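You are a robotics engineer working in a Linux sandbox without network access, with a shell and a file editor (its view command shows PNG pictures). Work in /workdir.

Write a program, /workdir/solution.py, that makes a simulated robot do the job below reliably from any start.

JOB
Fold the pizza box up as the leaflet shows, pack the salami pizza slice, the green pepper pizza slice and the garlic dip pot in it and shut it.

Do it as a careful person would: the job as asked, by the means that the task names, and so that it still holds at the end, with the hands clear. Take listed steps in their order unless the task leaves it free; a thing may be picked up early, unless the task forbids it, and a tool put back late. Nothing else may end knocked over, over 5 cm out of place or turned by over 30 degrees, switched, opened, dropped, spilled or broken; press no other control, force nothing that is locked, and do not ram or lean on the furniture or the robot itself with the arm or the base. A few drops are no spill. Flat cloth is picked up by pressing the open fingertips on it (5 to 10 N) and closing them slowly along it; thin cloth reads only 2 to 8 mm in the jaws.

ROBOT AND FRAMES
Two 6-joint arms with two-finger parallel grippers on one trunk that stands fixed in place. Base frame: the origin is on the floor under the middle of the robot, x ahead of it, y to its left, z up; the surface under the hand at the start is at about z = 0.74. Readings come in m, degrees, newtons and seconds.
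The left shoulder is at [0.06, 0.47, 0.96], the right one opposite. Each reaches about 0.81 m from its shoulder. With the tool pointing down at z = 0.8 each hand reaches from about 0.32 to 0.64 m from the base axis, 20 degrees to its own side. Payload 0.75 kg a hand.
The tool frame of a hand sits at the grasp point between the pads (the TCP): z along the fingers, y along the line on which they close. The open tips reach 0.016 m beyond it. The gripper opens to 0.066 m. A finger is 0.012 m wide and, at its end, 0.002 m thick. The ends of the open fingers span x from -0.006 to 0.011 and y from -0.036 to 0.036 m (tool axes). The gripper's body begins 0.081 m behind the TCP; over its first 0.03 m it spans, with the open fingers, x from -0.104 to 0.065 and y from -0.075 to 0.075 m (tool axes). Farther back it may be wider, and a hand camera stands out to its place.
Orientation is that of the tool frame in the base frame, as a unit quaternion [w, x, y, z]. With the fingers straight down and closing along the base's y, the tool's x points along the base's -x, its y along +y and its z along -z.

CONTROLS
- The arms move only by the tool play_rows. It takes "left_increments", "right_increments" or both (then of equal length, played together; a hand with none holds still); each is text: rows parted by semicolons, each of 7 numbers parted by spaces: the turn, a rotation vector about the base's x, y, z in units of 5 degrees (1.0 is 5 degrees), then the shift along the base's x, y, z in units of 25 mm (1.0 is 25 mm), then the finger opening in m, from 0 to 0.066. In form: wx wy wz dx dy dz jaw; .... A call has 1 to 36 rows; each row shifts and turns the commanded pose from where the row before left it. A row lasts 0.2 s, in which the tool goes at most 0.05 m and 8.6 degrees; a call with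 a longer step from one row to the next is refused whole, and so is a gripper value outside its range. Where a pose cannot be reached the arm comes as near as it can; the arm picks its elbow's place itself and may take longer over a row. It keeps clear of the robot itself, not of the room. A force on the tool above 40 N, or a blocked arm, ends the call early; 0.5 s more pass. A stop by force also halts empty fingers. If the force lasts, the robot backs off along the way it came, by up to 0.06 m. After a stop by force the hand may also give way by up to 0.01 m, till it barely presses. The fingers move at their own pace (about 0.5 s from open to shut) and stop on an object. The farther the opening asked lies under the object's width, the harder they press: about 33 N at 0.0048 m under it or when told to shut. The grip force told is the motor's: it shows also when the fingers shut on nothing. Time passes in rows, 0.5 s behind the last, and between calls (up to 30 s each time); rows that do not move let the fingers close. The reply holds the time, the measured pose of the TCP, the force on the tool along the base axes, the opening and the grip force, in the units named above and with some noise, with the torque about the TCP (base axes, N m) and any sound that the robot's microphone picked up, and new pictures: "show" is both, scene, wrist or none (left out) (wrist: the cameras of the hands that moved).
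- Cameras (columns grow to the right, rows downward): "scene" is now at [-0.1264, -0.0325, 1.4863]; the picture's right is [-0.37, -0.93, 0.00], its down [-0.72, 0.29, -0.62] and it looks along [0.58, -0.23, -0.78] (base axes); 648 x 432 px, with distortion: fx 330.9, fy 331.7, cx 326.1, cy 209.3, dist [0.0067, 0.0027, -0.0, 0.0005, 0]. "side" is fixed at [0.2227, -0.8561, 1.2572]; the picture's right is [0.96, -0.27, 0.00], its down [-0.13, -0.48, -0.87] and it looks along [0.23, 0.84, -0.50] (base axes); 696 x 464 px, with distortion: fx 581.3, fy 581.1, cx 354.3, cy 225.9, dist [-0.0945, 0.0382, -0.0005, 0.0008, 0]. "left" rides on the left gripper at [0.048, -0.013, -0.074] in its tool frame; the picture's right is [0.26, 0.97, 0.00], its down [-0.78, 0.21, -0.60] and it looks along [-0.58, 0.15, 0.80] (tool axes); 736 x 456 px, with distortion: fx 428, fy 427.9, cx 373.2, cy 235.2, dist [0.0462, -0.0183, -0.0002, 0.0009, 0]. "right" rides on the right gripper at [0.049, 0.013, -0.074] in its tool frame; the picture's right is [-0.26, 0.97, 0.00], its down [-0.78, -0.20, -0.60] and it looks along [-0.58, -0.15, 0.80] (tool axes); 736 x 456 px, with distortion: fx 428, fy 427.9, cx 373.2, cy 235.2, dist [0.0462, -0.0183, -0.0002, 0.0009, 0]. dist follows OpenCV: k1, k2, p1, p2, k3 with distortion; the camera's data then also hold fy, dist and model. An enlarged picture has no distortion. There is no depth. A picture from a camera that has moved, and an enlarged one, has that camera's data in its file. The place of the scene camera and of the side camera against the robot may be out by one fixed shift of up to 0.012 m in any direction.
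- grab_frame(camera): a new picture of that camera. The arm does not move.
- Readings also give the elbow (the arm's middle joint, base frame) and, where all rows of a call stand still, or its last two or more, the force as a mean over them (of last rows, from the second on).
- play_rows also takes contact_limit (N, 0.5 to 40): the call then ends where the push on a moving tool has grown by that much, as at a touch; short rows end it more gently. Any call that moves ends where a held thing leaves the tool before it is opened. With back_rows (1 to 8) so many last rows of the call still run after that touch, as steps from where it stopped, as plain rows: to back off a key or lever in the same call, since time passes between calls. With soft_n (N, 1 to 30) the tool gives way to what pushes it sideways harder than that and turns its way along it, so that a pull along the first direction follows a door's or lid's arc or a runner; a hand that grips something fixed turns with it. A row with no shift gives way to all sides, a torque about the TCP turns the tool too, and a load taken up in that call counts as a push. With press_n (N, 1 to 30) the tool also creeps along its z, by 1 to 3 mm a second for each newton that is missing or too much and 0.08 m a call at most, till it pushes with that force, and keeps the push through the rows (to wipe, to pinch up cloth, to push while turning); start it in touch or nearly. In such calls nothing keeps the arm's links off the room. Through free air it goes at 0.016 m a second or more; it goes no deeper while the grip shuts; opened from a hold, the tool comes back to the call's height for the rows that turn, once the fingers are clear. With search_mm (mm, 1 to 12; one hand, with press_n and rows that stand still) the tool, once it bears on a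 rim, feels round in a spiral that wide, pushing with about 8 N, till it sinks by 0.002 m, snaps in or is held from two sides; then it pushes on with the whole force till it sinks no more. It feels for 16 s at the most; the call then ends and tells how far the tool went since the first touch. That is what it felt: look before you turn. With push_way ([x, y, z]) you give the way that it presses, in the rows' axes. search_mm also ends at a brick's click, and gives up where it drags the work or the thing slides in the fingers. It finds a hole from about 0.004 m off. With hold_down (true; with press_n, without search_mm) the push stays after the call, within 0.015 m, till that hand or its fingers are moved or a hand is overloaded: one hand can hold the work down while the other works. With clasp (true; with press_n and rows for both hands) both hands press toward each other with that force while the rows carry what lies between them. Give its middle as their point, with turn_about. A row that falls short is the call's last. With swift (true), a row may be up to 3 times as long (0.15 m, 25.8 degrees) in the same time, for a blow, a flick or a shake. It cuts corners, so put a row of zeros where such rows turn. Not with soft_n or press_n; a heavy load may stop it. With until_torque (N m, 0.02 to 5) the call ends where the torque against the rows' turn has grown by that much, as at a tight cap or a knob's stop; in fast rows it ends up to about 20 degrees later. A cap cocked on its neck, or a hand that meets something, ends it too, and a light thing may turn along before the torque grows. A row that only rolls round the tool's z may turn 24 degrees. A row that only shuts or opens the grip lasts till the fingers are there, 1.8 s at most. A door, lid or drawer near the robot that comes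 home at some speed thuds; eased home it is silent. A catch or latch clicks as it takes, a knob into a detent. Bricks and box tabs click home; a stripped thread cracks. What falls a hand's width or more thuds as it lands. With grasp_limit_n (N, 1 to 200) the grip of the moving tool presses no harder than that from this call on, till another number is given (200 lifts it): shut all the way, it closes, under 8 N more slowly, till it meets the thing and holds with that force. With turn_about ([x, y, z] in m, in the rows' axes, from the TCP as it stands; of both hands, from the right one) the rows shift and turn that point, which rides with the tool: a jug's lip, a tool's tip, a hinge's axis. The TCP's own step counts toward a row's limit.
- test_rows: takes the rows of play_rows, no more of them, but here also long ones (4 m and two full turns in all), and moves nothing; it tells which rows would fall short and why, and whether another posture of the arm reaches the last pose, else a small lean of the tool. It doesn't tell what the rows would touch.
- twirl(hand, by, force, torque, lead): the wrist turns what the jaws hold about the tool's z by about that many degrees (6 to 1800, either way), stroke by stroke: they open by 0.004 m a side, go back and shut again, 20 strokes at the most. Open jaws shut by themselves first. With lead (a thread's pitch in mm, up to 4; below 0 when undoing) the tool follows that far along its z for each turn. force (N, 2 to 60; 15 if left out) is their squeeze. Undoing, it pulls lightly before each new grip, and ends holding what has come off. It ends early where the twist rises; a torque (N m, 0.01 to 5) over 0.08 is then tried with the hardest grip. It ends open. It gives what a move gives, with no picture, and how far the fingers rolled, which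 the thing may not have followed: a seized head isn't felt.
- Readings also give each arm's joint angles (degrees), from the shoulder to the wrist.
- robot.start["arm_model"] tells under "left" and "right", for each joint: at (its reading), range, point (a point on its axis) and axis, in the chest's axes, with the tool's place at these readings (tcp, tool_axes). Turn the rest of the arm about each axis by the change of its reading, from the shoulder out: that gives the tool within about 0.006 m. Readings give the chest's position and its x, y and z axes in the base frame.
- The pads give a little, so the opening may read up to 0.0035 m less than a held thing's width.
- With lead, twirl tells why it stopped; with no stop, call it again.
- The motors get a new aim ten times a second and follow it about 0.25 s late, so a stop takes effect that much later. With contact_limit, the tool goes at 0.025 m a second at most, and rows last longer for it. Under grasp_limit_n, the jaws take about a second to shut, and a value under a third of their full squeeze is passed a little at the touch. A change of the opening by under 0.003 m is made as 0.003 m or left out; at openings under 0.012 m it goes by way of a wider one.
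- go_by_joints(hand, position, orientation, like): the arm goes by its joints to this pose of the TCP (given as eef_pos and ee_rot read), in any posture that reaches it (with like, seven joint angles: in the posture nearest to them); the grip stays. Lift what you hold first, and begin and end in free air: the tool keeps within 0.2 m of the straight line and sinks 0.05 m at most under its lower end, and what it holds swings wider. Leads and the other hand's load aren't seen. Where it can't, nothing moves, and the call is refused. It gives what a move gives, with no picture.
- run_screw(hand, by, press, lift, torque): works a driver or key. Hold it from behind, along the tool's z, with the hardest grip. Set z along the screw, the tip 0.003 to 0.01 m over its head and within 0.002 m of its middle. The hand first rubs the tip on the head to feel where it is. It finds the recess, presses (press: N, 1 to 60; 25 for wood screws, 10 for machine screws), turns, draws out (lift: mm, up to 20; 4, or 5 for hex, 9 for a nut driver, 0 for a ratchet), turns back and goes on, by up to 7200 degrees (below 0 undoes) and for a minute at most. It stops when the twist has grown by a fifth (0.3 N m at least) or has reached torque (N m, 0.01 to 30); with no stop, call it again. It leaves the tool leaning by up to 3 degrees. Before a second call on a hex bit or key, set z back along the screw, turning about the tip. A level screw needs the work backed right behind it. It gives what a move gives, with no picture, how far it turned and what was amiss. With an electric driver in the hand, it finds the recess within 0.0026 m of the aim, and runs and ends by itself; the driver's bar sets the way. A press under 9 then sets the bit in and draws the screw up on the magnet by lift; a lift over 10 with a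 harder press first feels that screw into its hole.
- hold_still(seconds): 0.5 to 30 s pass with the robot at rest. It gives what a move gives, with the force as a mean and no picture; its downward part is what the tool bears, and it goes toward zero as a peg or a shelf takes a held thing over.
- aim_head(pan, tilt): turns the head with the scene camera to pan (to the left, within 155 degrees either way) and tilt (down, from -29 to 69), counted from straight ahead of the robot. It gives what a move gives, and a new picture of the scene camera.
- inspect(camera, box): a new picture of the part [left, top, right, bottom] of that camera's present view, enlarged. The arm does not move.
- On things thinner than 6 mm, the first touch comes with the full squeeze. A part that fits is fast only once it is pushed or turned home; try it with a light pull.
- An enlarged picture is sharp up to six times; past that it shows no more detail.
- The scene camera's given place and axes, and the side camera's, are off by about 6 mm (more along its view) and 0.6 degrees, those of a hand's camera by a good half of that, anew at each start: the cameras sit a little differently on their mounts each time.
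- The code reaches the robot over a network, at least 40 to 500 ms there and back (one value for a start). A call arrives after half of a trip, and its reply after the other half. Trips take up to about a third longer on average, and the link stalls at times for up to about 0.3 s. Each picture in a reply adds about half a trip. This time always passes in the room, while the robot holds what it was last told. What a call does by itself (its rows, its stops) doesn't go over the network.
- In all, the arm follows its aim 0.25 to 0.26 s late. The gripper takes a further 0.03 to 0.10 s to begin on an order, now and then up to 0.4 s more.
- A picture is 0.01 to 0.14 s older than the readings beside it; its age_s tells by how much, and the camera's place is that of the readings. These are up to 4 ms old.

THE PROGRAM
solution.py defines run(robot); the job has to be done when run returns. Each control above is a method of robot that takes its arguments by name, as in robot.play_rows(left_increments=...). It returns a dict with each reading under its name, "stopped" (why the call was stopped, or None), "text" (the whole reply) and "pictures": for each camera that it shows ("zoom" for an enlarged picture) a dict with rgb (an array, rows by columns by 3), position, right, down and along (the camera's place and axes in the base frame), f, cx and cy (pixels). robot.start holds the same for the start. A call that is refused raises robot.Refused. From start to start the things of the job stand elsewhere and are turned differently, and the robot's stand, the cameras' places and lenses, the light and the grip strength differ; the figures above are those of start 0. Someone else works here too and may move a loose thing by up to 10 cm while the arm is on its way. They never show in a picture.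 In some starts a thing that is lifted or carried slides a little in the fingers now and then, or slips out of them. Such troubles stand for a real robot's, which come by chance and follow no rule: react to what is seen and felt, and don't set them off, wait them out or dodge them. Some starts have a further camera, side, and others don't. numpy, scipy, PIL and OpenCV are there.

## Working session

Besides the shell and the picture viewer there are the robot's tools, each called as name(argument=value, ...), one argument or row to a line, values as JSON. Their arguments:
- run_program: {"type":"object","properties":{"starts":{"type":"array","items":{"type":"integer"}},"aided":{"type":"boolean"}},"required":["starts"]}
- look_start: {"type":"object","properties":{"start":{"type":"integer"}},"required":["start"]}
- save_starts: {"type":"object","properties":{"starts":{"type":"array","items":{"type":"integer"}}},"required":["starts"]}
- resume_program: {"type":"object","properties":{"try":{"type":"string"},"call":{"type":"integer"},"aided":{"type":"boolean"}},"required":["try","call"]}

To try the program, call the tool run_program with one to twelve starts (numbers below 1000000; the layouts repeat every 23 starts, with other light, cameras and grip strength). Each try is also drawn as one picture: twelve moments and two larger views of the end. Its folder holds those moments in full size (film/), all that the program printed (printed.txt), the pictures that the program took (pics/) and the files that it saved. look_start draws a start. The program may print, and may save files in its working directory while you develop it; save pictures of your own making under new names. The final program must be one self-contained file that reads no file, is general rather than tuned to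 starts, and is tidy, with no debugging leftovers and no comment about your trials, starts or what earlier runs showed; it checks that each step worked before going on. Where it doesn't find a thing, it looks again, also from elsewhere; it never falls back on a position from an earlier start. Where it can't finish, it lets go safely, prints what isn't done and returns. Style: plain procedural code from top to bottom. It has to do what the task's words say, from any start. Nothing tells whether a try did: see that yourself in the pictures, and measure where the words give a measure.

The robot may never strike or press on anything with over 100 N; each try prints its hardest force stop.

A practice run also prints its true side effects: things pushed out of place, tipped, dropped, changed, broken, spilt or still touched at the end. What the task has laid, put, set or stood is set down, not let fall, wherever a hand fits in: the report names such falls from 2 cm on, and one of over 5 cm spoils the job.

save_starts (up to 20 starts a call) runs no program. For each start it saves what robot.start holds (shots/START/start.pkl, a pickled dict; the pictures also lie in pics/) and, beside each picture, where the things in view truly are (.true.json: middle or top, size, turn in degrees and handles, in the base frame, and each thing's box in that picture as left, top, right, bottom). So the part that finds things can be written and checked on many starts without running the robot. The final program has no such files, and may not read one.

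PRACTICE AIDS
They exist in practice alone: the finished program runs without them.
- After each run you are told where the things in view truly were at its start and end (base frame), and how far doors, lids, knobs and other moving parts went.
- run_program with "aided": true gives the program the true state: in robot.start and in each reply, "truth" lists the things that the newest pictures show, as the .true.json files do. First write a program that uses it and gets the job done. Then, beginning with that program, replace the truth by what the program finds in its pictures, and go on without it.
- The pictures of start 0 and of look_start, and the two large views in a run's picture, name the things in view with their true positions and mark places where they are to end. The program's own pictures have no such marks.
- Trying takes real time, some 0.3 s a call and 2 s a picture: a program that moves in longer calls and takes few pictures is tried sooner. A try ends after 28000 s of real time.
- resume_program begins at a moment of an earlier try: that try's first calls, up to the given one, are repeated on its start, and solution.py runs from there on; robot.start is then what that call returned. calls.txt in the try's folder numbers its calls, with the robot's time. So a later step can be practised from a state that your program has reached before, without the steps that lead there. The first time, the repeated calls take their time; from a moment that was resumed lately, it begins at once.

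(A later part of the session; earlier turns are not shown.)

run_program(
  starts=[89,92,93,94,95,96,98,99,100,102,109,112],
)

```text
start 89: the program ran to its end; ended at 1397 s after 597 calls; force stops 0; side effects: none; picture: runs/054_start89/film.png
truly, at the start (base frame, m): pizza box middle [0.466, 0.095, 0.741], turned 153.0 degrees; salami pizza slice middle [0.489, -0.367, 0.762], turned 82.0 degrees; pizza box inside top [0.465, 0.094, 0.743], turned 153.0 degrees; green pepper pizza slice middle [0.404, -0.363, 0.762], turned 91.0 degrees; garlic dip pot middle [0.316, -0.359, 0.763], turned -93.0 degrees; pizza box right back ear middle [0.308, 0.039, 0.741], turned to 0.0 degrees (shut 90.0, open 0.0); pizza box right lid wing middle [0.263, -0.072, 0.741], turned to 0.0 degrees (shut 90.0, open 0.0); pizza box back wall middle [0.411, -0.013, 0.741], turned to -0.0 degrees (shut 90.0, open 0.0); pizza box lid middle [0.359, -0.117, 0.741], turned to 0.0 degrees (shut 90.0, open 0.0); pizza box right side middle [0.362, 0.147, 0.741], turned to 0.0 degrees (shut 90.0, open 0.0); pizza box lid flap middle [0.309, -0.216, 0.741], turned to 0.0 degrees (shut 90.0, open 0.0); pizza box left lid wing middle [0.453, -0.167, 0.741], turned to 0.0 degrees (shut 90.0, open 0.0); pizza board middle [0.404, -0.363, 0.746], turned -93.0 degrees; pizza box left back ear middle [0.515, -0.065, 0.741], turned to 0.0 degrees (shut 90.0, open 0.0); pizza box left side middle [0.57, 0.043, 0.741], turned to 0.0 degrees (shut 90.0, open 0.0); pizza box right front ear middle [0.417, 0.257, 0.741], turned to -0.0 degrees (shut 90.0, open 0.0)
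truly, at the end (base frame, m): pizza box middle [0.357, 0.099, 0.741], turned 175.0 degrees; salami pizza slice middle [0.398, 0.078, 0.753], turned 71.0 degrees; pizza box inside top [0.357, 0.098, 0.743], turned 175.0 degrees; green pepper pizza slice middle [0.309, 0.089, 0.753], turned 101.0 degrees; garlic dip pot middle [0.358, 0.135, 0.754], turned -97.0 degrees; pizza board middle [0.404, -0.363, 0.746], turned -93.0 degrees; pizza box wall top middle [0.366, 0.192, 0.79], turned to 90.6 degrees (shut 90.0, open 0.0); pizza box right front ear middle [0.304, 0.198, 0.766], turned to 89.6 degrees (shut 90.0, open 0.0); pizza box front wall middle [0.366, 0.196, 0.766], turned to 89.4 degrees (shut 90.0, open 0.0); pizza box inner wall middle [0.365, 0.189, 0.766], turned to 88.6 degrees (shut 90.0, open 0.0); pizza box lid flap middle [0.365, 0.184, 0.766], turned to 86.1 degrees (shut 90.0, open 0.0); pizza box left front ear middle [0.427, 0.187, 0.766], turned to 89.6 degrees (shut 90.0, open 0.0); pizza box right side middle [0.266, 0.107, 0.766], turned to 90.1 degrees (shut 90.0, open 0.0); pizza box right lid wing middle [0.27, 0.103, 0.769], turned to 89.5 degrees (shut 90.0, open 0.0); pizza box lid middle [0.357, 0.092, 0.788], turned to 93.6 degrees (shut 90.0, open 0.0); pizza box left lid wing middle [0.441, 0.088, 0.769], turned to 98.9 degrees (shut 90.0, open 0.0)
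truly, parts that move: pizza box right back ear turns from 90 (shut) to 0 (open) degrees: 0 at the start, -65.5 to 169.5 on the way, 89.5 at the end; pizza box right lid wing turns from 90 (shut) to 0 (open) degrees: 0 at the start, 0 to 163.2 on the way, 89.5 at the end; pizza box back wall turns from 90 (shut) to 0 (open) degrees: -0 at the start, -0.4 to 90.5 on the way, 87.6 at the end; pizza box lid turns from 90 (shut) to 0 (open) degrees: 0 at the start, -0.1 to 93.6 on the way, 93.6 at the end; pizza box right side turns from 90 (shut) to 0 (open) degrees: 0 at the start, 0 to 158.6 on the way, 90.1 at the end; pizza box lid flap turns from 90 (shut) to 0 (open) degrees: 0 at the start, 0 to 138.3 on the way, 86.1 at the end; pizza box left lid wing turns from 90 (shut) to 0 (open) degrees: 0 at the start, 0 to 170.3 on the way, 98.9 at the end; pizza box left back ear turns from 90 (shut) to 0 (open) degrees: 0 at the start, -75.5 to 168.1 on the way, 89.5 at the end
The box is folded, packed and shut.

start 92: the program ran to its end; ended at 1222 s after 585 calls; force stops 0; side effects: none; picture: runs/054_start92/film.png
truly, at the start (base frame, m): pizza box middle [0.385, 0.073, 0.741], turned 163.0 degrees; salami pizza slice middle [0.597, -0.346, 0.762], turned 95.0 degrees; pizza box inside top [0.384, 0.072, 0.743], turned 163.0 degrees; green pepper pizza slice middle [0.513, -0.36, 0.762], turned 104.0 degrees; garlic dip pot middle [0.426, -0.375, 0.763], turned -80.0 degrees; pizza box right back ear middle [0.238, -0.008, 0.741], turned to 0.0 degrees (shut 90.0, open 0.0); pizza box back wall middle [0.349, -0.043, 0.741], turned to -0.0 degrees (shut 90.0, open 0.0); pizza box right side middle [0.273, 0.107, 0.741], turned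 to 0.0 degrees (shut 90.0, open 0.0); pizza box lid flap middle [0.282, -0.26, 0.741], turned to 0.0 degrees (shut 90.0, open 0.0); pizza board middle [0.513, -0.36, 0.746], turned -80.0 degrees; pizza box right lid wing middle [0.213, -0.126, 0.741], turned to 0.0 degrees (shut 90.0, open 0.0); pizza box lid middle [0.315, -0.153, 0.741], turned to 0.0 degrees (shut 90.0, open 0.0); pizza box left back ear middle [0.46, -0.076, 0.741], turned to 0.0 degrees (shut 90.0, open 0.0); pizza box left lid wing middle [0.416, -0.188, 0.741], turned to 0.0 degrees (shut 90.0, open 0.0); pizza box left side middle [0.496, 0.039, 0.741], turned to 0.0 degrees (shut 90.0, open 0.0); pizza box right front ear middle [0.309, 0.224, 0.741], turned to -0.0 degrees (shut 90.0, open 0.0)
truly, at the end (base frame, m): pizza box middle [0.355, 0.107, 0.741], turned 175.0 degrees; salami pizza slice middle [0.395, 0.09, 0.753], turned 71.0 degrees; pizza box inside top [0.354, 0.105, 0.743], turned 175.0 degrees; green pepper pizza slice middle [0.309, 0.094, 0.753], turned 99.0 degrees; garlic dip pot middle [0.36, 0.149, 0.754], turned -85.0 degrees; pizza box wall top middle [0.363, 0.2, 0.79], turned to 90.6 degrees (shut 90.0, open 0.0); pizza box right front ear middle [0.301, 0.206, 0.766], turned to 89.6 degrees (shut 90.0, open 0.0); pizza box front wall middle [0.363, 0.203, 0.766], turned to 89.4 degrees (shut 90.0, open 0.0); pizza box inner wall middle [0.362, 0.196, 0.766], turned to 88.6 degrees (shut 90.0, open 0.0); pizza box lid flap middle [0.362, 0.192, 0.772], turned to 87.4 degrees (shut 90.0, open 0.0); pizza board middle [0.513, -0.36, 0.746], turned -80.0 degrees; pizza box left front ear middle [0.425, 0.195, 0.766], turned to 89.6 degrees (shut 90.0, open 0.0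); pizza box right side middle [0.263, 0.115, 0.766], turned to 90.0 degrees (shut 90.0, open 0.0); pizza box right lid wing middle [0.27, 0.111, 0.772], turned to 96.0 degrees (shut 90.0, open 0.0); pizza box lid middle [0.354, 0.1, 0.791], turned to 92.1 degrees (shut 90.0, open 0.0); pizza box left lid wing middle [0.439, 0.096, 0.772], turned to 96.0 degrees (shut 90.0, open 0.0)
truly, parts that move: pizza box right back ear turns from 90 (shut) to 0 (open) degrees: 0 at the start, -64.1 to 167.2 on the way, 89.4 at the end; pizza box back wall turns from 90 (shut) to 0 (open) degrees: -0 at the start, -0.2 to 90.5 on the way, 87.4 at the end; pizza box right side turns from 90 (shut) to 0 (open) degrees: 0 at the start, 0 to 158.2 on the way, 90 at the end; pizza box lid flap turns from 90 (shut) to 0 (open) degrees: 0 at the start, 0 to 139.5 on the way, 87.4 at the end; pizza box right lid wing turns from 90 (shut) to 0 (open) degrees: 0 at the start, 0 to 166.3 on the way, 96 at the end; pizza box lid turns from 90 (shut) to 0 (open) degrees: 0 at the start, -2.8 to 92.1 on the way, 92.1 at the end; pizza box left back ear turns from 90 (shut) to 0 (open) degrees: 0 at the start, -76.3 to 169.7 on the way, 89.4 at the end; pizza box left lid wing turns from 90 (shut) to 0 (open) degrees: 0 at the start, 0 to 167.6 on the way, 96 at the end
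The box is folded, packed and shut.

start 93: the program ran to its end; ended at 1235 s after 574 calls; force stops 0; side effects: none; picture: runs/054_start93/film.png
truly, at the start (base frame, m): pizza box middle [0.389, 0.115, 0.741], turned 153.0 degrees; salami pizza slice middle [0.627, -0.398, 0.762], turned 75.0 degrees; pizza box inside top [0.389, 0.113, 0.743], turned 153.0 degrees; green pepper pizza slice middle [0.543, -0.384, 0.762], turned 84.0 degrees; garlic dip pot middle [0.456, -0.369, 0.763], turned -100.0 degrees; pizza box back wall middle [0.334, 0.007, 0.741], turned to -0.0 degrees (shut 90.0, open 0.0); pizza box right back ear middle [0.231, 0.06, 0.741], turned to 0.0 degrees (shut 90.0, open 0.0); pizza box right side middle [0.286, 0.168, 0.741], turned to 0.0 degrees (shut 90.0, open 0.0); pizza box left back ear middle [0.438, -0.045, 0.741], turned to 0.0 degrees (shut 90.0, open 0.0); pizza box left side middle [0.493, 0.062, 0.741], turned to 0.0 degrees (shut 90.0, open 0.0); pizza box lid middle [0.281, -0.096, 0.741], turned to 0.0 degrees (shut 90.0, open 0.0); pizza box right lid wing middle [0.185, -0.051, 0.741], turned to 0.0 degrees (shut 90.0, open 0.0); pizza box front wall middle [0.444, 0.223, 0.741], turned to -0.0 degrees (shut 90.0, open 0.0); pizza box left lid wing middle [0.374, -0.148, 0.741], turned to 0.0 degrees (shut 90.0, open 0.0); pizza board middle [0.543, -0.384, 0.746], turned -100.0 degrees; pizza box wall top middle [0.457, 0.248, 0.741], turned to -0.0 degrees (shut 90.0, open 0.0)
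truly, at the end (base frame, m): pizza box middle [0.353, 0.1, 0.741], turned 174.0 degrees; salami pizza slice middle [0.393, 0.083, 0.753], turned 70.0 degrees; pizza box inside top [0.352, 0.098, 0.743], turned 174.0 degrees; green pepper pizza slice middle [0.308, 0.092, 0.753], turned 99.0 degrees; garlic dip pot middle [0.356, 0.142, 0.754], turned -105.0 degrees; pizza box wall top middle [0.362, 0.193, 0.791], turned to 88.6 degrees (shut 90.0, open 0.0); pizza box right front ear middle [0.3, 0.199, 0.766], turned to 89.6 degrees (shut 90.0, open 0.0); pizza box front wall middle [0.362, 0.196, 0.766], turned to 89.4 degrees (shut 90.0, open 0.0); pizza box inner wall middle [0.361, 0.189, 0.767], turned to 90.6 degrees (shut 90.0, open 0.0); pizza box lid flap middle [0.361, 0.185, 0.767], turned to 86.2 degrees (shut 90.0, open 0.0); pizza board middle [0.543, -0.384, 0.746], turned -100.0 degrees; pizza box left front ear middle [0.424, 0.187, 0.766], turned to 89.6 degrees (shut 90.0, open 0.0); pizza box right side middle [0.261, 0.109, 0.766], turned to 89.9 degrees (shut 90.0, open 0.0); pizza box right lid wing middle [0.265, 0.105, 0.77], turned to 89.2 degrees (shut 90.0, open 0.0); pizza box lid middle [0.352, 0.093, 0.789], turned to 93.5 degrees (shut 90.0, open 0.0); pizza box left lid wing middle [0.438, 0.087, 0.77], turned to 91.4 degrees (shut 90.0, open 0.0)
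truly, parts that move: pizza box back wall turns from 90 (shut) to 0 (open) degrees: -0 at the start, -0.6 to 90.5 on the way, 87.5 at the end; pizza box right back ear turns from 90 (shut) to 0 (open) degrees: 0 at the start, -65.4 to 167.9 on the way, 89.4 at the end; pizza box right side turns from 90 (shut) to 0 (open) degrees: 0 at the start, 0 to 159 on the way, 89.9 at the end; pizza box left back ear turns from 90 (shut) to 0 (open) degrees: 0 at the start, -53.6 to 169.1 on the way, 89.4 at the end; pizza box left side turns from 90 (shut) to 0 (open) degrees: 0 at the start, 0 to 154.5 on the way, 89.9 at the end; pizza box lid turns from 90 (shut) to 0 (open) degrees: 0 at the start, -0.1 to 93.5 on the way, 93.5 at the end; pizza box right lid wing turns from 90 (shut) to 0 (open) degrees: 0 at the start, 0 to 164.5 on the way, 89.2 at the end; pizza box front wall turns from 90 (shut) to 0 (open) degrees: -0 at the start, -0 to 90.9 on the way, 89.4 at the end
The box is folded, packed and shut.

start 94: the program ran to its end; ended at 1301 s after 558 calls; force stops 0; side effects: none; picture: runs/054_start94/film.png
truly, at the start (base frame, m): pizza box middle [0.414, 0.11, 0.741], turned 144.0 degrees; salami pizza slice middle [0.515, -0.425, 0.762], turned 85.0 degrees; pizza box inside top [0.413, 0.109, 0.743], turned 144.0 degrees; green pepper pizza slice middle [0.43, -0.425, 0.762], turned 94.0 degrees; garlic dip pot middle [0.342, -0.424, 0.763], turned -90.0 degrees; pizza box back wall middle [0.342, 0.012, 0.741], turned to -0.0 degrees (shut 90.0, open 0.0); pizza box lid middle [0.274, -0.081, 0.741], turned to -0.0 degrees (shut 90.0, open 0.0); pizza box right back ear middle [0.249, 0.081, 0.741], turned to 0.0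 degrees (shut 90.0, open 0.0); pizza box right lid wing middle [0.186, -0.021, 0.741], turned to 0.0 degrees (shut 90.0, open 0.0); pizza box left back ear middle [0.436, -0.056, 0.741], turned to 0.0 degrees (shut 90.0, open 0.0); pizza box left lid wing middle [0.357, -0.147, 0.741], turned to 0.0 degrees (shut 90.0, open 0.0); pizza box right side middle [0.32, 0.179, 0.741], turned to 0.0 degrees (shut 90.0, open 0.0); pizza box lid flap middle [0.208, -0.171, 0.741], turned to 0.0 degrees (shut 90.0, open 0.0); pizza box left side middle [0.508, 0.041, 0.741], turned to 0.0 degrees (shut 90.0, open 0.0); pizza board middle [0.43, -0.425, 0.746], turned -90.0 degrees; pizza box front wall middle [0.486, 0.208, 0.741], turned to -0.0 degrees (shut 90.0, open 0.0)
truly, at the end (base frame, m): pizza box middle [0.359, 0.1, 0.741], turned 174.0 degrees; salami pizza slice middle [0.403, 0.082, 0.753], turned 71.0 degrees; pizza box inside top [0.359, 0.098, 0.743], turned 174.0 degrees; green pepper pizza slice middle [0.313, 0.092, 0.753], turned 98.0 degrees; garlic dip pot middle [0.363, 0.142, 0.754], turned -95.0 degrees; pizza board middle [0.431, -0.425, 0.746], turned -90.0 degrees; pizza box wall top middle [0.368, 0.193, 0.79], turned to 90.9 degrees (shut 90.0, open 0.0); pizza box right front ear middle [0.307, 0.199, 0.766], turned to 89.6 degrees (shut 90.0, open 0.0); pizza box front wall middle [0.369, 0.196, 0.766], turned to 89.4 degrees (shut 90.0, open 0.0); pizza box inner wall middle [0.368, 0.189, 0.766], turned to 88.3 degrees (shut 90.0, open 0.0); pizza box lid flap middle [0.368, 0.185, 0.769], turned to 86.7 degrees (shut 90.0, open 0.0); pizza box left front ear middle [0.43, 0.187, 0.766], turned to 89.6 degrees (shut 90.0, open 0.0);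 pizza box right side middle [0.268, 0.109, 0.766], turned to 90.1 degrees (shut 90.0, open 0.0); pizza box right lid wing middle [0.275, 0.104, 0.771], turned to 98.6 degrees (shut 90.0, open 0.0); pizza box lid middle [0.359, 0.093, 0.79], turned to 93.0 degrees (shut 90.0, open 0.0); pizza box left lid wing middle [0.444, 0.088, 0.77], turned to 93.5 degrees (shut 90.0, open 0.0)
truly, parts that move: pizza box back wall turns from 90 (shut) to 0 (open) degrees: -0 at the start, -0.2 to 90.5 on the way, 87.5 at the end; pizza box lid turns from 90 (shut) to 0 (open) degrees: -0 at the start, -0.1 to 93 on the way, 93 at the end; pizza box right back ear turns from 90 (shut) to 0 (open) degrees: 0 at the start, -64.7 to 164.4 on the way, 89.4 at the end; pizza box right lid wing turns from 90 (shut) to 0 (open) degrees: 0 at the start, 0 to 169.6 on the way, 98.6 at the end; pizza box left back ear turns from 90 (shut) to 0 (open) degrees: 0 at the start, -76.5 to 171.7 on the way, 89.5 at the end; pizza box left lid wing turns from 90 (shut) to 0 (open) degrees: 0 at the start, 0 to 165 on the way, 93.5 at the end; pizza box right side turns from 90 (shut) to 0 (open) degrees: 0 at the start, 0 to 158.6 on the way, 90.1 at the end; pizza box lid flap turns from 90 (shut) to 0 (open) degrees: 0 at the start, 0 to 138.3 on the way, 86.7 at the end
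The box is folded, packed and shut.

start 95: the program ran to its end; ended at 1173 s after 558 calls; force stops 0; side effects: none; picture: runs/054_start95/film.png
truly, at the start (base frame, m): pizza box middle [0.454, 0.122, 0.741], turned 159.0 degrees; salami pizza slice middle [0.541, -0.377, 0.762], turned 98.0 degrees; pizza box inside top [0.453, 0.12, 0.743], turned 159.0 degrees; green pepper pizza slice middle [0.458, -0.396, 0.762], turned 107.0 degrees; garlic dip pot middle [0.373, -0.415, 0.763], turned -77.0 degrees; pizza box back wall middle [0.41, 0.009, 0.741], turned to -0.0 degrees (shut 90.0, open 0.0); pizza box right back ear middle [0.302, 0.051, 0.741], turned to 0.0 degrees (shut 90.0, open 0.0); pizza box lid middle [0.369, -0.099, 0.741], turned to 0.0 degrees (shut 90.0, open 0.0); pizza box right lid wing middle [0.268, -0.065, 0.741], turned to 0.0 degrees (shut 90.0, open 0.0); pizza box right side middle [0.345, 0.164, 0.741], turned to 0.0 degrees (shut 90.0, open 0.0); pizza board middle [0.458, -0.396, 0.746], turned -77.0 degrees; pizza box left back ear middle [0.519, -0.032, 0.741], turned to 0.0 degrees (shut 90.0, open 0.0); pizza box lid flap middle [0.329, -0.204, 0.741], turned to 0.0 degrees (shut 90.0, open 0.0); pizza box left lid wing middle [0.467, -0.141, 0.741], turned to 0.0 degrees (shut 90.0, open 0.0); pizza box left side middle [0.562, 0.08, 0.741], turned to 0.0 degrees (shut 90.0, open 0.0); pizza box front wall middle [0.497, 0.235, 0.741], turned to -0.0 degrees (shut 90.0, open 0.0)
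truly, at the end (base frame, m): pizza box middle [0.347, 0.096, 0.741], turned 174.0 degrees; salami pizza slice middle [0.391, 0.077, 0.753], turned 68.0 degrees; pizza box inside top [0.347, 0.095, 0.743], turned 174.0 degrees; green pepper pizza slice middle [0.304, 0.083, 0.753], turned 98.0 degrees; garlic dip pot middle [0.353, 0.135, 0.754], turned -83.0 degrees; pizza board middle [0.458, -0.396, 0.746], turned -77.0 degrees; pizza box wall top middle [0.358, 0.189, 0.791], turned to 90.2 degrees (shut 90.0, open 0.0); pizza box right front ear middle [0.296, 0.196, 0.766], turned to 89.6 degrees (shut 90.0, open 0.0); pizza box front wall middle [0.358, 0.193, 0.766], turned to 89.4 degrees (shut 90.0, open 0.0); pizza box inner wall middle [0.357, 0.186, 0.766], turned to 89.0 degrees (shut 90.0, open 0.0); pizza box lid flap middle [0.357, 0.181, 0.768], turned to 86.4 degrees (shut 90.0, open 0.0); pizza box left front ear middle [0.419, 0.182, 0.766], turned to 89.6 degrees (shut 90.0, open 0.0); pizza box right side middle [0.256, 0.106, 0.766], turned to 90.0 degrees (shut 90.0, open 0.0); pizza box right lid wing middle [0.261, 0.102, 0.77], turned to 91.1 degrees (shut 90.0, open 0.0); pizza box lid middle [0.347, 0.089, 0.789], turned to 93.3 degrees (shut 90.0, open 0.0); pizza box left lid wing middle [0.433, 0.083, 0.77], turned to 91.2 degrees (shut 90.0, open 0.0)
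truly, parts that move: pizza box back wall turns from 90 (shut) to 0 (open) degrees: -0 at the start, -0.5 to 90.5 on the way, 87.5 at the end; pizza box right back ear turns from 90 (shut) to 0 (open) degrees: 0 at the start, -64.8 to 168.2 on the way, 89.4 at the end; pizza box lid turns from 90 (shut) to 0 (open) degrees: 0 at the start, -0.1 to 93.3 on the way, 93.3 at the end; pizza box right lid wing turns from 90 (shut) to 0 (open) degrees: 0 at the start, 0 to 167 on the way, 91.1 at the end; pizza box right side turns from 90 (shut) to 0 (open) degrees: 0 at the start, 0 to 158.5 on the way, 90 at the end; pizza box left back ear turns from 90 (shut) to 0 (open) degrees: 0 at the start, -59.6 to 169.8 on the way, 89.5 at the end; pizza box lid flap turns from 90 (shut) to 0 (open) degrees: 0 at the start, 0 to 137.2 on the way, 86.4 at the end; pizza box left lid wing turns from 90 (shut) to 0 (open) degrees: 0 at the start, 0 to 165 on the way, 91.2 at the end
The box is folded, packed and shut.

start 96: the program ran to its end; ended at 1213 s after 540 calls; force stops 0; side effects: none; picture: runs/054_start96/film.png
truly, at the start (base frame, m): pizza box middle [0.401, 0.068, 0.741], turned -179.0 degrees; salami pizza slice middle [0.535, -0.366, 0.762], turned 95.0 degrees; pizza box inside top [0.401, 0.066, 0.743], turned -179.0 degrees; green pepper pizza slice middle [0.451, -0.381, 0.762], turned 104.0 degrees; garlic dip pot middle [0.364, -0.396, 0.763], turned -80.0 degrees; pizza box right side middle [0.285, 0.067, 0.741], turned to 0.0 degrees (shut 90.0, open 0.0); pizza box right back ear middle [0.286, -0.054, 0.741], turned to 0.0 degrees (shut 90.0, open 0.0); pizza board middle [0.451, -0.381, 0.746], turned -80.0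 degrees; pizza box back wall middle [0.402, -0.054, 0.741], turned to -0.0 degrees (shut 90.0, open 0.0); pizza box lid flap middle [0.404, -0.281, 0.741], turned to 0.0 degrees (shut 90.0, open 0.0); pizza box right front ear middle [0.284, 0.189, 0.741], turned to -0.0 degrees (shut 90.0, open 0.0); pizza box right lid wing middle [0.297, -0.174, 0.741], turned to 0.0 degrees (shut 90.0, open 0.0); pizza box front wall middle [0.4, 0.189, 0.741], turned to -0.0 degrees (shut 90.0, open 0.0); pizza box lid middle [0.403, -0.17, 0.741], turned to 0.0 degrees (shut 90.0, open 0.0); pizza box wall top middle [0.399, 0.217, 0.741], turned to -0.0 degrees (shut 90.0, open 0.0); pizza box left side middle [0.517, 0.069, 0.741], turned to 0.0 degrees (shut 90.0, open 0.0)
truly, at the end (base frame, m): pizza box middle [0.355, 0.094, 0.741], turned 173.0 degrees; salami pizza slice middle [0.396, 0.077, 0.753], turned 70.0 degrees; pizza box inside top [0.355, 0.092, 0.743], turned 173.0 degrees; green pepper pizza slice middle [0.31, 0.084, 0.753], turned 96.0 degrees; garlic dip pot middle [0.361, 0.134, 0.754], turned -86.0 degrees; pizza board middle [0.451, -0.381, 0.746], turned -80.0 degrees; pizza box wall top middle [0.366, 0.187, 0.791], turned to 88.8 degrees (shut 90.0, open 0.0); pizza box right front ear middle [0.305, 0.194, 0.766], turned to 89.6 degrees (shut 90.0, open 0.0); pizza box front wall middle [0.367, 0.19, 0.766], turned to 89.4 degrees (shut 90.0, open 0.0); pizza box inner wall middle [0.366, 0.183, 0.767], turned to 90.3 degrees (shut 90.0, open 0.0); pizza box lid flap middle [0.365, 0.178, 0.766], turned to 85.9 degrees (shut 90.0, open 0.0); pizza box left front ear middle [0.428, 0.179, 0.766], turned to 89.6 degrees (shut 90.0, open 0.0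); pizza box right side middle [0.264, 0.105, 0.766], turned to 90.0 degrees (shut 90.0, open 0.0); pizza box right lid wing middle [0.269, 0.1, 0.769], turned to 90.9 degrees (shut 90.0, open 0.0); pizza box lid middle [0.354, 0.087, 0.788], turned to 93.9 degrees (shut 90.0, open 0.0); pizza box left lid wing middle [0.438, 0.079, 0.769], turned to 98.5 degrees (shut 90.0, open 0.0)
truly, parts that move: pizza box right side turns from 90 (shut) to 0 (open) degrees: 0 at the start, 0 to 158 on the way, 90 at the end; pizza box right back ear turns from 90 (shut) to 0 (open) degrees: 0 at the start, -63.4 to 167 on the way, 89.4 at the end; pizza box back wall turns from 90 (shut) to 0 (open) degrees: -0 at the start, -0.4 to 90.5 on the way, 87.6 at the end; pizza box lid flap turns from 90 (shut) to 0 (open) degrees: 0 at the start, 0 to 136.8 on the way, 85.9 at the end; pizza box right front ear turns from 90 (shut) to 0 (open) degrees: -0 at the start, -68.8 to 158.2 on the way, 89.6 at the end; pizza box right lid wing turns from 90 (shut) to 0 (open) degrees: 0 at the start, 0 to 166 on the way, 90.9 at the end; pizza box front wall turns from 90 (shut) to 0 (open) degrees: -0 at the start, -0 to 90.7 on the way, 89.4 at the end; pizza box lid turns from 90 (shut) to 0 (open) degrees: 0 at the start, -0.1 to 93.9 on the way, 93.9 at the end
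The box is folded, packed and shut.

start 98: the program ran to its end; ended at 1437 s after 566 calls; force stops 0; side effects: none; picture: runs/054_start98/film.png
truly, at the start (base frame, m): pizza box middle [0.444, 0.115, 0.741], turned 164.0 degrees; salami pizza slice middle [0.594, -0.347, 0.762], turned 95.0 degrees; pizza box inside top [0.444, 0.113, 0.743], turned 164.0 degrees; green pepper pizza slice middle [0.51, -0.363, 0.762], turned 104.0 degrees; garlic dip pot middle [0.424, -0.378, 0.763], turned -80.0 degrees; pizza box lid flap middle [0.347, -0.22, 0.741], turned to 0.0 degrees (shut 90.0, open 0.0); pizza box right back ear middle [0.299, 0.031, 0.741], turned to 0.0 degrees (shut 90.0, open 0.0); pizza box lid middle [0.378, -0.113, 0.741], turned to 0.0 degrees (shut 90.0, open 0.0); pizza box right side middle [0.333, 0.147, 0.741], turned to 0.0 degrees (shut 90.0, open 0.0); pizza box right lid wing middle [0.275, -0.086, 0.741], turned to 0.0 degrees (shut 90.0, open 0.0); pizza box left lid wing middle [0.479, -0.146, 0.741], turned to 0.0 degrees (shut 90.0, open 0.0); pizza box back wall middle [0.41, -0.001, 0.741], turned to -0.0 degrees (shut 90.0, open 0.0); pizza board middle [0.51, -0.362, 0.746], turned -80.0 degrees; pizza box right front ear middle [0.367, 0.265, 0.741], turned to -0.0 degrees (shut 90.0, open 0.0); pizza box left back ear middle [0.522, -0.033, 0.741], turned to 0.0 degrees (shut 90.0, open 0.0); pizza box front wall middle [0.478, 0.231, 0.741], turned to -0.0 degrees (shut 90.0, open 0.0)
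truly, at the end (base frame, m): pizza box middle [0.355, 0.104, 0.741], turned 173.0 degrees; salami pizza slice middle [0.396, 0.084, 0.753], turned 69.0 degrees; pizza box inside top [0.355, 0.102, 0.743], turned 173.0 degrees; green pepper pizza slice middle [0.31, 0.098, 0.753], turned 97.0 degrees; garlic dip pot middle [0.36, 0.142, 0.754], turned -86.0 degrees; pizza box wall top middle [0.366, 0.197, 0.791], turned to 89.0 degrees (shut 90.0, open 0.0); pizza box right front ear middle [0.304, 0.204, 0.766], turned to 89.6 degrees (shut 90.0, open 0.0); pizza board middle [0.51, -0.362, 0.746], turned -80.0 degrees; pizza box front wall middle [0.366, 0.2, 0.766], turned to 89.4 degrees (shut 90.0, open 0.0); pizza box inner wall middle [0.365, 0.193, 0.767], turned to 90.2 degrees (shut 90.0, open 0.0); pizza box lid flap middle [0.365, 0.189, 0.766], turned to 86.0 degrees (shut 90.0, open 0.0); pizza box left front ear middle [0.428, 0.19, 0.766], turned to 89.6 degrees (shut 90.0, open 0.0); pizza box right side middle [0.264, 0.114, 0.766], turned to 90.1 degrees (shut 90.0, open 0.0); pizza box right lid wing middle [0.268, 0.11, 0.769], turned to 90.5 degrees (shut 90.0, open 0.0); pizza box lid middle [0.354, 0.097, 0.788], turned to 93.7 degrees (shut 90.0, open 0.0); pizza box left lid wing middle [0.438, 0.09, 0.769], turned to 97.9 degrees (shut 90.0, open 0.0)
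truly, parts that move: pizza box lid flap turns from 90 (shut) to 0 (open) degrees: 0 at the start, 0 to 135.8 on the way, 86 at the end; pizza box right back ear turns from 90 (shut) to 0 (open) degrees: 0 at the start, -62.4 to 166.2 on the way, 89.4 at the end; pizza box lid turns from 90 (shut) to 0 (open) degrees: 0 at the start, -2.7 to 93.7 on the way, 93.7 at the end; pizza box right side turns from 90 (shut) to 0 (open) degrees: 0 at the start, 0 to 157.6 on the way, 90.1 at the end; pizza box right lid wing turns from 90 (shut) to 0 (open) degrees: 0 at the start, 0 to 164.6 on the way, 90.5 at the end; pizza box left lid wing turns from 90 (shut) to 0 (open) degrees: 0 at the start, 0 to 169.1 on the way, 97.9 at the end; pizza box back wall turns from 90 (shut) to 0 (open) degrees: -0 at the start, -0.1 to 90.5 on the way, 87.5 at the end; pizza box right front ear turns from 90 (shut) to 0 (open) degrees: -0 at the start, -67.3 to 159.2 on the way, 89.6 at the end
The box is folded, packed and shut.

start 99: the program ran to its end; ended at 1319 s after 568 calls; force stops 0; side effects: none; picture: runs/054_start99/film.png
truly, at the start (base frame, m): pizza box middle [0.429, 0.085, 0.741], turned -167.0 degrees; salami pizza slice middle [0.518, -0.404, 0.762], turned 92.0 degrees; pizza box inside top [0.429, 0.083, 0.743], turned -167.0 degrees; green pepper pizza slice middle [0.433, -0.415, 0.762], turned 101.0 degrees; garlic dip pot middle [0.346, -0.426, 0.763], turned -83.0 degrees; pizza box right back ear middle [0.343, -0.059, 0.741], turned to 0.0 degrees (shut 90.0, open 0.0); pizza box right side middle [0.316, 0.058, 0.741], turned to 0.0 degrees (shut 90.0, open 0.0); pizza box back wall middle [0.456, -0.034, 0.741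], turned to -0.0 degrees (shut 90.0, open 0.0); pizza box right lid wing middle [0.38, -0.174, 0.741], turned to 0.0 degrees (shut 90.0, open 0.0); pizza box right front ear middle [0.288, 0.178, 0.741], turned to -0.0 degrees (shut 90.0, open 0.0); pizza box lid middle [0.482, -0.147, 0.741], turned to 0.0 degrees (shut 90.0, open 0.0); pizza box front wall middle [0.402, 0.203, 0.741], turned to -0.0 degrees (shut 90.0, open 0.0); pizza board middle [0.433, -0.415, 0.746], turned -83.0 degrees; pizza box wall top middle [0.395, 0.23, 0.741], turned to -0.0 degrees (shut 90.0, open 0.0); pizza box left back ear middle [0.569, -0.007, 0.741], turned to 0.0 degrees (shut 90.0, open 0.0); pizza box left side middle [0.542, 0.111, 0.741], turned to 0.0 degrees (shut 90.0, open 0.0)
truly, at the end (base frame, m): pizza box middle [0.347, 0.1, 0.741], turned 175.0 degrees; salami pizza slice middle [0.388, 0.08, 0.753], turned 71.0 degrees; pizza box inside top [0.346, 0.098, 0.743], turned 175.0 degrees; green pepper pizza slice middle [0.3, 0.089, 0.753], turned 99.0 degrees; garlic dip pot middle [0.351, 0.139, 0.754], turned -87.0 degrees; pizza board middle [0.433, -0.415, 0.746], turned -83.0 degrees; pizza box wall top middle [0.355, 0.193, 0.791], turned to 89.8 degrees (shut 90.0, open 0.0); pizza box right front ear middle [0.293, 0.198, 0.766], turned to 89.6 degrees (shut 90.0, open 0.0); pizza box front wall middle [0.355, 0.196, 0.766], turned to 89.4 degrees (shut 90.0, open 0.0); pizza box inner wall middle [0.355, 0.189, 0.766], turned to 89.4 degrees (shut 90.0, open 0.0); pizza box lid flap middle [0.354, 0.184, 0.77], turned to 87.0 degrees (shut 90.0, open 0.0); pizza box left front ear middle [0.417, 0.187, 0.766], turned to 89.6 degrees (shut 90.0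, open 0.0); pizza box right side middle [0.255, 0.108, 0.766], turned to 90.0 degrees (shut 90.0, open 0.0); pizza box right lid wing middle [0.26, 0.104, 0.771], turned to 91.2 degrees (shut 90.0, open 0.0); pizza box lid middle [0.346, 0.092, 0.79], turned to 92.6 degrees (shut 90.0, open 0.0); pizza box left lid wing middle [0.43, 0.088, 0.771], turned to 98.7 degrees (shut 90.0, open 0.0)
truly, parts that move: pizza box right back ear turns from 90 (shut) to 0 (open) degrees: 0 at the start, -67.4 to 166.6 on the way, 89.4 at the end; pizza box right side turns from 90 (shut) to 0 (open) degrees: 0 at the start, 0 to 159 on the way, 90 at the end; pizza box back wall turns from 90 (shut) to 0 (open) degrees: -0 at the start, -0.4 to 90.5 on the way, 87.5 at the end; pizza box right lid wing turns from 90 (shut) to 0 (open) degrees: 0 at the start, 0 to 166.7 on the way, 91.2 at the end; pizza box right front ear turns from 90 (shut) to 0 (open) degrees: -0 at the start, -71.6 to 159.4 on the way, 89.6 at the end; pizza box lid turns from 90 (shut) to 0 (open) degrees: 0 at the start, 0 to 92.6 on the way, 92.6 at the end; pizza box front wall turns from 90 (shut) to 0 (open) degrees: -0 at the start, -0 to 90.6 on the way, 89.4 at the end; pizza box wall top turns from 90 (shut) to 0 (open) degrees: -0 at the start, -0 to 97.5 on the way, 89.8 at the end
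The box is folded, packed and shut.

start 100: the program ran to its end; ended at 1256 s after 580 calls; force stops 0; side effects: none; picture: runs/054_start100/film.png
truly, at the start (base frame, m): pizza box middle [0.449, 0.079, 0.741], turned -170.0 degrees; salami pizza slice middle [0.489, -0.376, 0.762], turned 87.0 degrees; pizza box inside top [0.45, 0.078, 0.743], turned -170.0 degrees; green pepper pizza slice middle [0.404, -0.379, 0.762], turned 96.0 degrees; garlic dip pot middle [0.316, -0.382, 0.763], turned -88.0 degrees; pizza box right back ear middle [0.356, -0.059, 0.741], turned to 0.0 degrees (shut 90.0, open 0.0); pizza box right side middle [0.335, 0.06, 0.741], turned to 0.0 degrees (shut 90.0, open 0.0); pizza box back wall middle [0.47, -0.04, 0.741], turned to -0.0 degrees (shut 90.0, open 0.0); pizza box right lid wing middle [0.386, -0.176, 0.741], turned to 0.0 degrees (shut 90.0, open 0.0); pizza box right front ear middle [0.314, 0.18, 0.741], turned to -0.0 degrees (shut 90.0, open 0.0); pizza board middle [0.404, -0.379, 0.746], turned -88.0 degrees; pizza box lid middle [0.49, -0.155, 0.741], turned to 0.0 degrees (shut 90.0, open 0.0); pizza box front wall middle [0.429, 0.199, 0.741], turned to -0.0 degrees (shut 90.0, open 0.0); pizza box wall top middle [0.424, 0.226, 0.741], turned to -0.0 degrees (shut 90.0, open 0.0); pizza box lid flap middle [0.509, -0.264, 0.741], turned to 0.0 degrees (shut 90.0, open 0.0); pizza box inner wall middle [0.42, 0.253, 0.741], turned to 0.0 degrees (shut 90.0, open 0.0)
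truly, at the end (base frame, m): pizza box middle [0.352, 0.1, 0.741], turned 175.0 degrees; salami pizza slice middle [0.396, 0.087, 0.753], turned 72.0 degrees; pizza box inside top [0.352, 0.098, 0.743], turned 175.0 degrees; green pepper pizza slice middle [0.31, 0.088, 0.753], turned 100.0 degrees; garlic dip pot middle [0.357, 0.141, 0.754], turned -93.0 degrees; pizza board middle [0.404, -0.379, 0.746], turned -88.0 degrees; pizza box wall top middle [0.36, 0.193, 0.79], turned to 90.9 degrees (shut 90.0, open 0.0); pizza box right front ear middle [0.298, 0.198, 0.766], turned to 89.6 degrees (shut 90.0, open 0.0); pizza box front wall middle [0.36, 0.196, 0.766], turned to 89.4 degrees (shut 90.0, open 0.0); pizza box inner wall middle [0.359, 0.189, 0.766], turned to 88.2 degrees (shut 90.0, open 0.0); pizza box lid flap middle [0.359, 0.185, 0.766], turned to 86.4 degrees (shut 90.0, open 0.0); pizza box left front ear middle [0.421, 0.188, 0.766], turned to 89.6 degrees (shut 90.0, open 0.0); pizza box right side middle [0.261, 0.107, 0.766], turned to 90.0 degrees (shut 90.0, open 0.0); pizza box right lid wing middle [0.267, 0.103, 0.769], turned to 96.6 degrees (shut 90.0, open 0.0); pizza box lid middle [0.351, 0.093, 0.788], turned to 93.4 degrees (shut 90.0, open 0.0); pizza box left lid wing middle [0.435, 0.089, 0.769], turned to 98.3 degrees (shut 90.0, open 0.0)
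truly, parts that move: pizza box right back ear turns from 90 (shut) to 0 (open) degrees: 0 at the start, -67.3 to 167.9 on the way, 89.5 at the end; pizza box right side turns from 90 (shut) to 0 (open) degrees: 0 at the start, 0 to 158.9 on the way, 90 at the end; pizza box back wall turns from 90 (shut) to 0 (open) degrees: -0 at the start, -0.2 to 90.5 on the way, 87.8 at the end; pizza box right lid wing turns from 90 (shut) to 0 (open) degrees: 0 at the start, 0 to 166.9 on the way, 96.6 at the end; pizza box right front ear turns from 90 (shut) to 0 (open) degrees: -0 at the start, -71.4 to 156.5 on the way, 89.6 at the end; pizza box lid turns from 90 (shut) to 0 (open) degrees: 0 at the start, -0.1 to 93.4 on the way, 93.4 at the end; pizza box front wall turns from 90 (shut) to 0 (open) degrees: -0 at the start, -0 to 90.6 on the way, 89.4 at the end; pizza box wall top turns from 90 (shut) to 0 (open) degrees: -0 at the start, -0 to 97.4 on the way, 90.9 at the end
The box is folded, packed and shut.

start 102: the program ran to its end; ended at 1317 s after 562 calls; force stops 0; side effects: none; picture: runs/054_start102/film.png
truly, at the start (base frame, m): pizza box middle [0.47, 0.112, 0.741], turned 173.0 degrees; salami pizza slice middle [0.574, -0.343, 0.762], turned 95.0 degrees; pizza box inside top [0.47, 0.11, 0.743], turned 173.0 degrees; green pepper pizza slice middle [0.491, -0.358, 0.762], turned 104.0 degrees; garlic dip pot middle [0.404, -0.374, 0.763], turned -80.0 degrees; pizza box lid flap middle [0.425, -0.234, 0.741], turned to 0.0 degrees (shut 90.0, open 0.0); pizza box right side middle [0.355, 0.127, 0.741], turned to 0.0 degrees (shut 90.0, open 0.0); pizza box right back ear middle [0.339, 0.008, 0.741], turned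 to 0.0 degrees (shut 90.0, open 0.0); pizza board middle [0.491, -0.358, 0.746], turned -80.0 degrees; pizza box back wall middle [0.454, -0.008, 0.741], turned to -0.0 degrees (shut 90.0, open 0.0); pizza box lid middle [0.439, -0.123, 0.741], turned to 0.0 degrees (shut 90.0, open 0.0); pizza box right front ear middle [0.371, 0.249, 0.741], turned to -0.0 degrees (shut 90.0, open 0.0); pizza box right lid wing middle [0.333, -0.113, 0.741], turned to 0.0 degrees (shut 90.0, open 0.0); pizza box left lid wing middle [0.544, -0.14, 0.741], turned to 0.0 degrees (shut 90.0, open 0.0); pizza box front wall middle [0.486, 0.232, 0.741], turned to -0.0 degrees (shut 90.0, open 0.0); pizza box wall top middle [0.49, 0.26, 0.741], turned to -0.0 degrees (shut 90.0, open 0.0)
truly, at the end (base frame, m): pizza box middle [0.355, 0.102, 0.741], turned 173.0 degrees; salami pizza slice middle [0.396, 0.085, 0.753], turned 70.0 degrees; pizza box inside top [0.355, 0.1, 0.743], turned 173.0 degrees; green pepper pizza slice middle [0.31, 0.096, 0.753], turned 96.0 degrees; garlic dip pot middle [0.359, 0.143, 0.754], turned -87.0 degrees; pizza box wall top middle [0.367, 0.195, 0.791], turned to 88.9 degrees (shut 90.0, open 0.0); pizza box right front ear middle [0.305, 0.203, 0.766], turned to 89.6 degrees (shut 90.0, open 0.0); pizza board middle [0.49, -0.358, 0.746], turned -80.0 degrees; pizza box front wall middle [0.368, 0.198, 0.766], turned to 89.4 degrees (shut 90.0, open 0.0); pizza box inner wall middle [0.367, 0.191, 0.767], turned to 90.3 degrees (shut 90.0, open 0.0); pizza box lid flap middle [0.366, 0.187, 0.768], turned to 86.5 degrees (shut 90.0, open 0.0); pizza box left front ear middle [0.429, 0.187, 0.766], turned to 89.6 degrees (shut 90.0, open 0.0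); pizza box right side middle [0.264, 0.114, 0.766], turned to 90.0 degrees (shut 90.0, open 0.0); pizza box right lid wing middle [0.268, 0.109, 0.77], turned to 87.9 degrees (shut 90.0, open 0.0); pizza box lid middle [0.354, 0.095, 0.789], turned to 93.2 degrees (shut 90.0, open 0.0); pizza box left lid wing middle [0.438, 0.087, 0.77], turned to 97.8 degrees (shut 90.0, open 0.0)
truly, parts that move: pizza box lid flap turns from 90 (shut) to 0 (open) degrees: 0 at the start, 0 to 136.6 on the way, 86.5 at the end; pizza box right side turns from 90 (shut) to 0 (open) degrees: 0 at the start, 0 to 158.3 on the way, 90 at the end; pizza box right back ear turns from 90 (shut) to 0 (open) degrees: 0 at the start, -65.6 to 167.2 on the way, 89.4 at the end; pizza box back wall turns from 90 (shut) to 0 (open) degrees: -0 at the start, -0.4 to 90.5 on the way, 87.5 at the end; pizza box lid turns from 90 (shut) to 0 (open) degrees: 0 at the start, -0.1 to 93.2 on the way, 93.2 at the end; pizza box right front ear turns from 90 (shut) to 0 (open) degrees: -0 at the start, -69.2 to 158.7 on the way, 89.6 at the end; pizza box right lid wing turns from 90 (shut) to 0 (open) degrees: 0 at the start, 0 to 161.6 on the way, 87.9 at the end; pizza box left lid wing turns from 90 (shut) to 0 (open) degrees: 0 at the start, 0 to 168.4 on the way, 97.8 at the end
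The box is folded, packed and shut.

start 109: the program ran to its end; ended at 1267 s after 551 calls; force stops 0; side effects: none; picture: runs/054_start109/film.png
truly, at the start (base frame, m): pizza box middle [0.473, 0.1, 0.741], turned -174.0 degrees; salami pizza slice middle [0.569, -0.378, 0.762], turned 97.0 degrees; pizza box inside top [0.473, 0.099, 0.743], turned -174.0 degrees; green pepper pizza slice middle [0.486, -0.396, 0.762], turned 106.0 degrees; garlic dip pot middle [0.4, -0.415, 0.763], turned -78.0 degrees; pizza box right back ear middle [0.371, -0.032, 0.741], turned to 0.0 degrees (shut 90.0, open 0.0); pizza box right side middle [0.358, 0.088, 0.741], turned to 0.0 degrees (shut 90.0, open 0.0); pizza box back wall middle [0.486, -0.02, 0.741], turned to -0.0 degrees (shut 90.0, open 0.0); pizza board middle [0.486, -0.396, 0.746], turned -78.0 degrees; pizza box right lid wing middle [0.393, -0.15, 0.741], turned to 0.0 degrees (shut 90.0, open 0.0); pizza box right front ear middle [0.345, 0.21, 0.741], turned to -0.0 degrees (shut 90.0, open 0.0); pizza box lid middle [0.498, -0.136, 0.741], turned to 0.0 degrees (shut 90.0, open 0.0); pizza box front wall middle [0.46, 0.221, 0.741], turned to -0.0 degrees (shut 90.0, open 0.0); pizza box lid flap middle [0.51, -0.246, 0.741], turned to 0.0 degrees (shut 90.0, open 0.0); pizza box wall top middle [0.457, 0.249, 0.741], turned to -0.0 degrees (shut 90.0, open 0.0); pizza box left back ear middle [0.601, -0.007, 0.741], turned to 0.0 degrees (shut 90.0, open 0.0)
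truly, at the end (base frame, m): pizza box middle [0.352, 0.103, 0.741], turned 176.0 degrees; salami pizza slice middle [0.392, 0.087, 0.753], turned 72.0 degrees; pizza box inside top [0.352, 0.102, 0.743], turned 176.0 degrees; green pepper pizza slice middle [0.305, 0.087, 0.753], turned 100.0 degrees; garlic dip pot middle [0.354, 0.143, 0.754], turned -82.0 degrees; pizza board middle [0.486, -0.396, 0.746], turned -78.0 degrees; pizza box wall top middle [0.358, 0.197, 0.791], turned to 89.3 degrees (shut 90.0, open 0.0); pizza box right front ear middle [0.296, 0.201, 0.766], turned to 89.6 degrees (shut 90.0, open 0.0); pizza box front wall middle [0.359, 0.2, 0.766], turned to 89.4 degrees (shut 90.0, open 0.0); pizza box inner wall middle [0.358, 0.193, 0.766], turned to 89.9 degrees (shut 90.0, open 0.0); pizza box lid flap middle [0.358, 0.188, 0.767], turned to 86.1 degrees (shut 90.0, open 0.0); pizza box left front ear middle [0.421, 0.192, 0.766], turned to 89.6 degrees (shut 90.0, open 0.0); pizza box right side middle [0.261, 0.11, 0.766], turned to 90.1 degrees (shut 90.0, open 0.0); pizza box right lid wing middle [0.265, 0.105, 0.769], turned to 91.2 degrees (shut 90.0, open 0.0); pizza box lid middle [0.351, 0.096, 0.789], turned to 93.6 degrees (shut 90.0, open 0.0); pizza box left lid wing middle [0.438, 0.093, 0.769], turned to 91.5 degrees (shut 90.0, open 0.0)
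truly, parts that move: pizza box right back ear turns from 90 (shut) to 0 (open) degrees: 0 at the start, -65.6 to 167.6 on the way, 89.4 at the end; pizza box right side turns from 90 (shut) to 0 (open) degrees: 0 at the start, 0 to 158.5 on the way, 90.1 at the end; pizza box back wall turns from 90 (shut) to 0 (open) degrees: -0 at the start, -0.2 to 90.5 on the way, 87.5 at the end; pizza box right lid wing turns from 90 (shut) to 0 (open) degrees: 0 at the start, 0 to 165.4 on the way, 91.2 at the end; pizza box right front ear turns from 90 (shut) to 0 (open) degrees: -0 at the start, -70.2 to 158.2 on the way, 89.6 at the end; pizza box lid turns from 90 (shut) to 0 (open) degrees: 0 at the start, 0 to 93.6 on the way, 93.6 at the end; pizza box front wall turns from 90 (shut) to 0 (open) degrees: -0 at the start, -0 to 90.6 on the way, 89.4 at the end; pizza box lid flap turns from 90 (shut) to 0 (open) degrees: 0 at the start, 0 to 132.5 on the way, 86.1 at the end
The box is folded, packed and shut.

start 112: the program ran to its end; ended at 1246 s after 579 calls; force stops 0; side effects: none; picture: runs/054_start112/film.png
truly, at the start (base frame, m): pizza box middle [0.466, 0.095, 0.741], turned 153.0 degrees; salami pizza slice middle [0.489, -0.367, 0.762], turned 82.0 degrees; pizza box inside top [0.465, 0.094, 0.743], turned 153.0 degrees; green pepper pizza slice middle [0.404, -0.363, 0.762], turned 91.0 degrees; garlic dip pot middle [0.316, -0.359, 0.763], turned -93.0 degrees; pizza board middle [0.404, -0.363, 0.746], turned -93.0 degrees; pizza box right back ear middle [0.308, 0.039, 0.741], turned to 0.0 degrees (shut 90.0, open 0.0); pizza box right lid wing middle [0.263, -0.072, 0.741], turned to 0.0 degrees (shut 90.0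, open 0.0); pizza box back wall middle [0.411, -0.013, 0.741], turned to -0.0 degrees (shut 90.0, open 0.0); pizza box right side middle [0.362, 0.147, 0.741], turned to 0.0 degrees (shut 90.0, open 0.0); pizza box lid middle [0.359, -0.117, 0.741], turned to 0.0 degrees (shut 90.0, open 0.0); pizza box lid flap middle [0.309, -0.216, 0.741], turned to 0.0 degrees (shut 90.0, open 0.0); pizza box left back ear middle [0.515, -0.065, 0.741], turned to 0.0 degrees (shut 90.0, open 0.0); pizza box left lid wing middle [0.453, -0.167, 0.741], turned to 0.0 degrees (shut 90.0, open 0.0); pizza box right front ear middle [0.417, 0.257, 0.741], turned to -0.0 degrees (shut 90.0, open 0.0); pizza box left side middle [0.57, 0.043, 0.741], turned to 0.0 degrees (shut 90.0, open 0.0)
truly, at the end (base frame, m): pizza box middle [0.359, 0.098, 0.741], turned 174.0 degrees; salami pizza slice middle [0.398, 0.078, 0.753], turned 71.0 degrees; pizza box inside top [0.358, 0.096, 0.743], turned 174.0 degrees; green pepper pizza slice middle [0.311, 0.085, 0.753], turned 99.0 degrees; garlic dip pot middle [0.359, 0.138, 0.754], turned -98.0 degrees; pizza board middle [0.404, -0.363, 0.746], turned -93.0 degrees; pizza box wall top middle [0.368, 0.191, 0.791], turned to 89.1 degrees (shut 90.0, open 0.0); pizza box right front ear middle [0.307, 0.197, 0.766], turned to 89.6 degrees (shut 90.0, open 0.0); pizza box front wall middle [0.369, 0.194, 0.766], turned to 89.4 degrees (shut 90.0, open 0.0); pizza box inner wall middle [0.368, 0.187, 0.766], turned to 90.0 degrees (shut 90.0, open 0.0); pizza box lid flap middle [0.368, 0.182, 0.769], turned to 86.7 degrees (shut 90.0, open 0.0); pizza box left front ear middle [0.43, 0.184, 0.766], turned to 89.6 degrees (shut 90.0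, open 0.0); pizza box right side middle [0.268, 0.107, 0.766], turned to 90.0 degrees (shut 90.0, open 0.0); pizza box right lid wing middle [0.271, 0.103, 0.77], turned to 88.2 degrees (shut 90.0, open 0.0); pizza box lid middle [0.358, 0.091, 0.79], turned to 93.0 degrees (shut 90.0, open 0.0); pizza box left lid wing middle [0.442, 0.085, 0.771], turned to 97.3 degrees (shut 90.0, open 0.0)
truly, parts that move: pizza box right back ear turns from 90 (shut) to 0 (open) degrees: 0 at the start, -64.4 to 170.4 on the way, 89.5 at the end; pizza box right lid wing turns from 90 (shut) to 0 (open) degrees: 0 at the start, 0 to 162.1 on the way, 88.2 at the end; pizza box back wall turns from 90 (shut) to 0 (open) degrees: -0 at the start, -0.4 to 90.5 on the way, 87.5 at the end; pizza box right side turns from 90 (shut) to 0 (open) degrees: 0 at the start, 0 to 158.1 on the way, 90 at the end; pizza box lid turns from 90 (shut) to 0 (open) degrees: 0 at the start, -0.1 to 93 on the way, 93 at the end; pizza box lid flap turns from 90 (shut) to 0 (open) degrees: 0 at the start, 0 to 134.2 on the way, 86.7 at the end; pizza box left back ear turns from 90 (shut) to 0 (open) degrees: 0 at the start, -76.1 to 169.2 on the way, 89.4 at the end; pizza box left lid wing turns from 90 (shut) to 0 (open) degrees: 0 at the start, 0 to 167.7 on the way, 97.3 at the end
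The box is folded, packed and shut.
```

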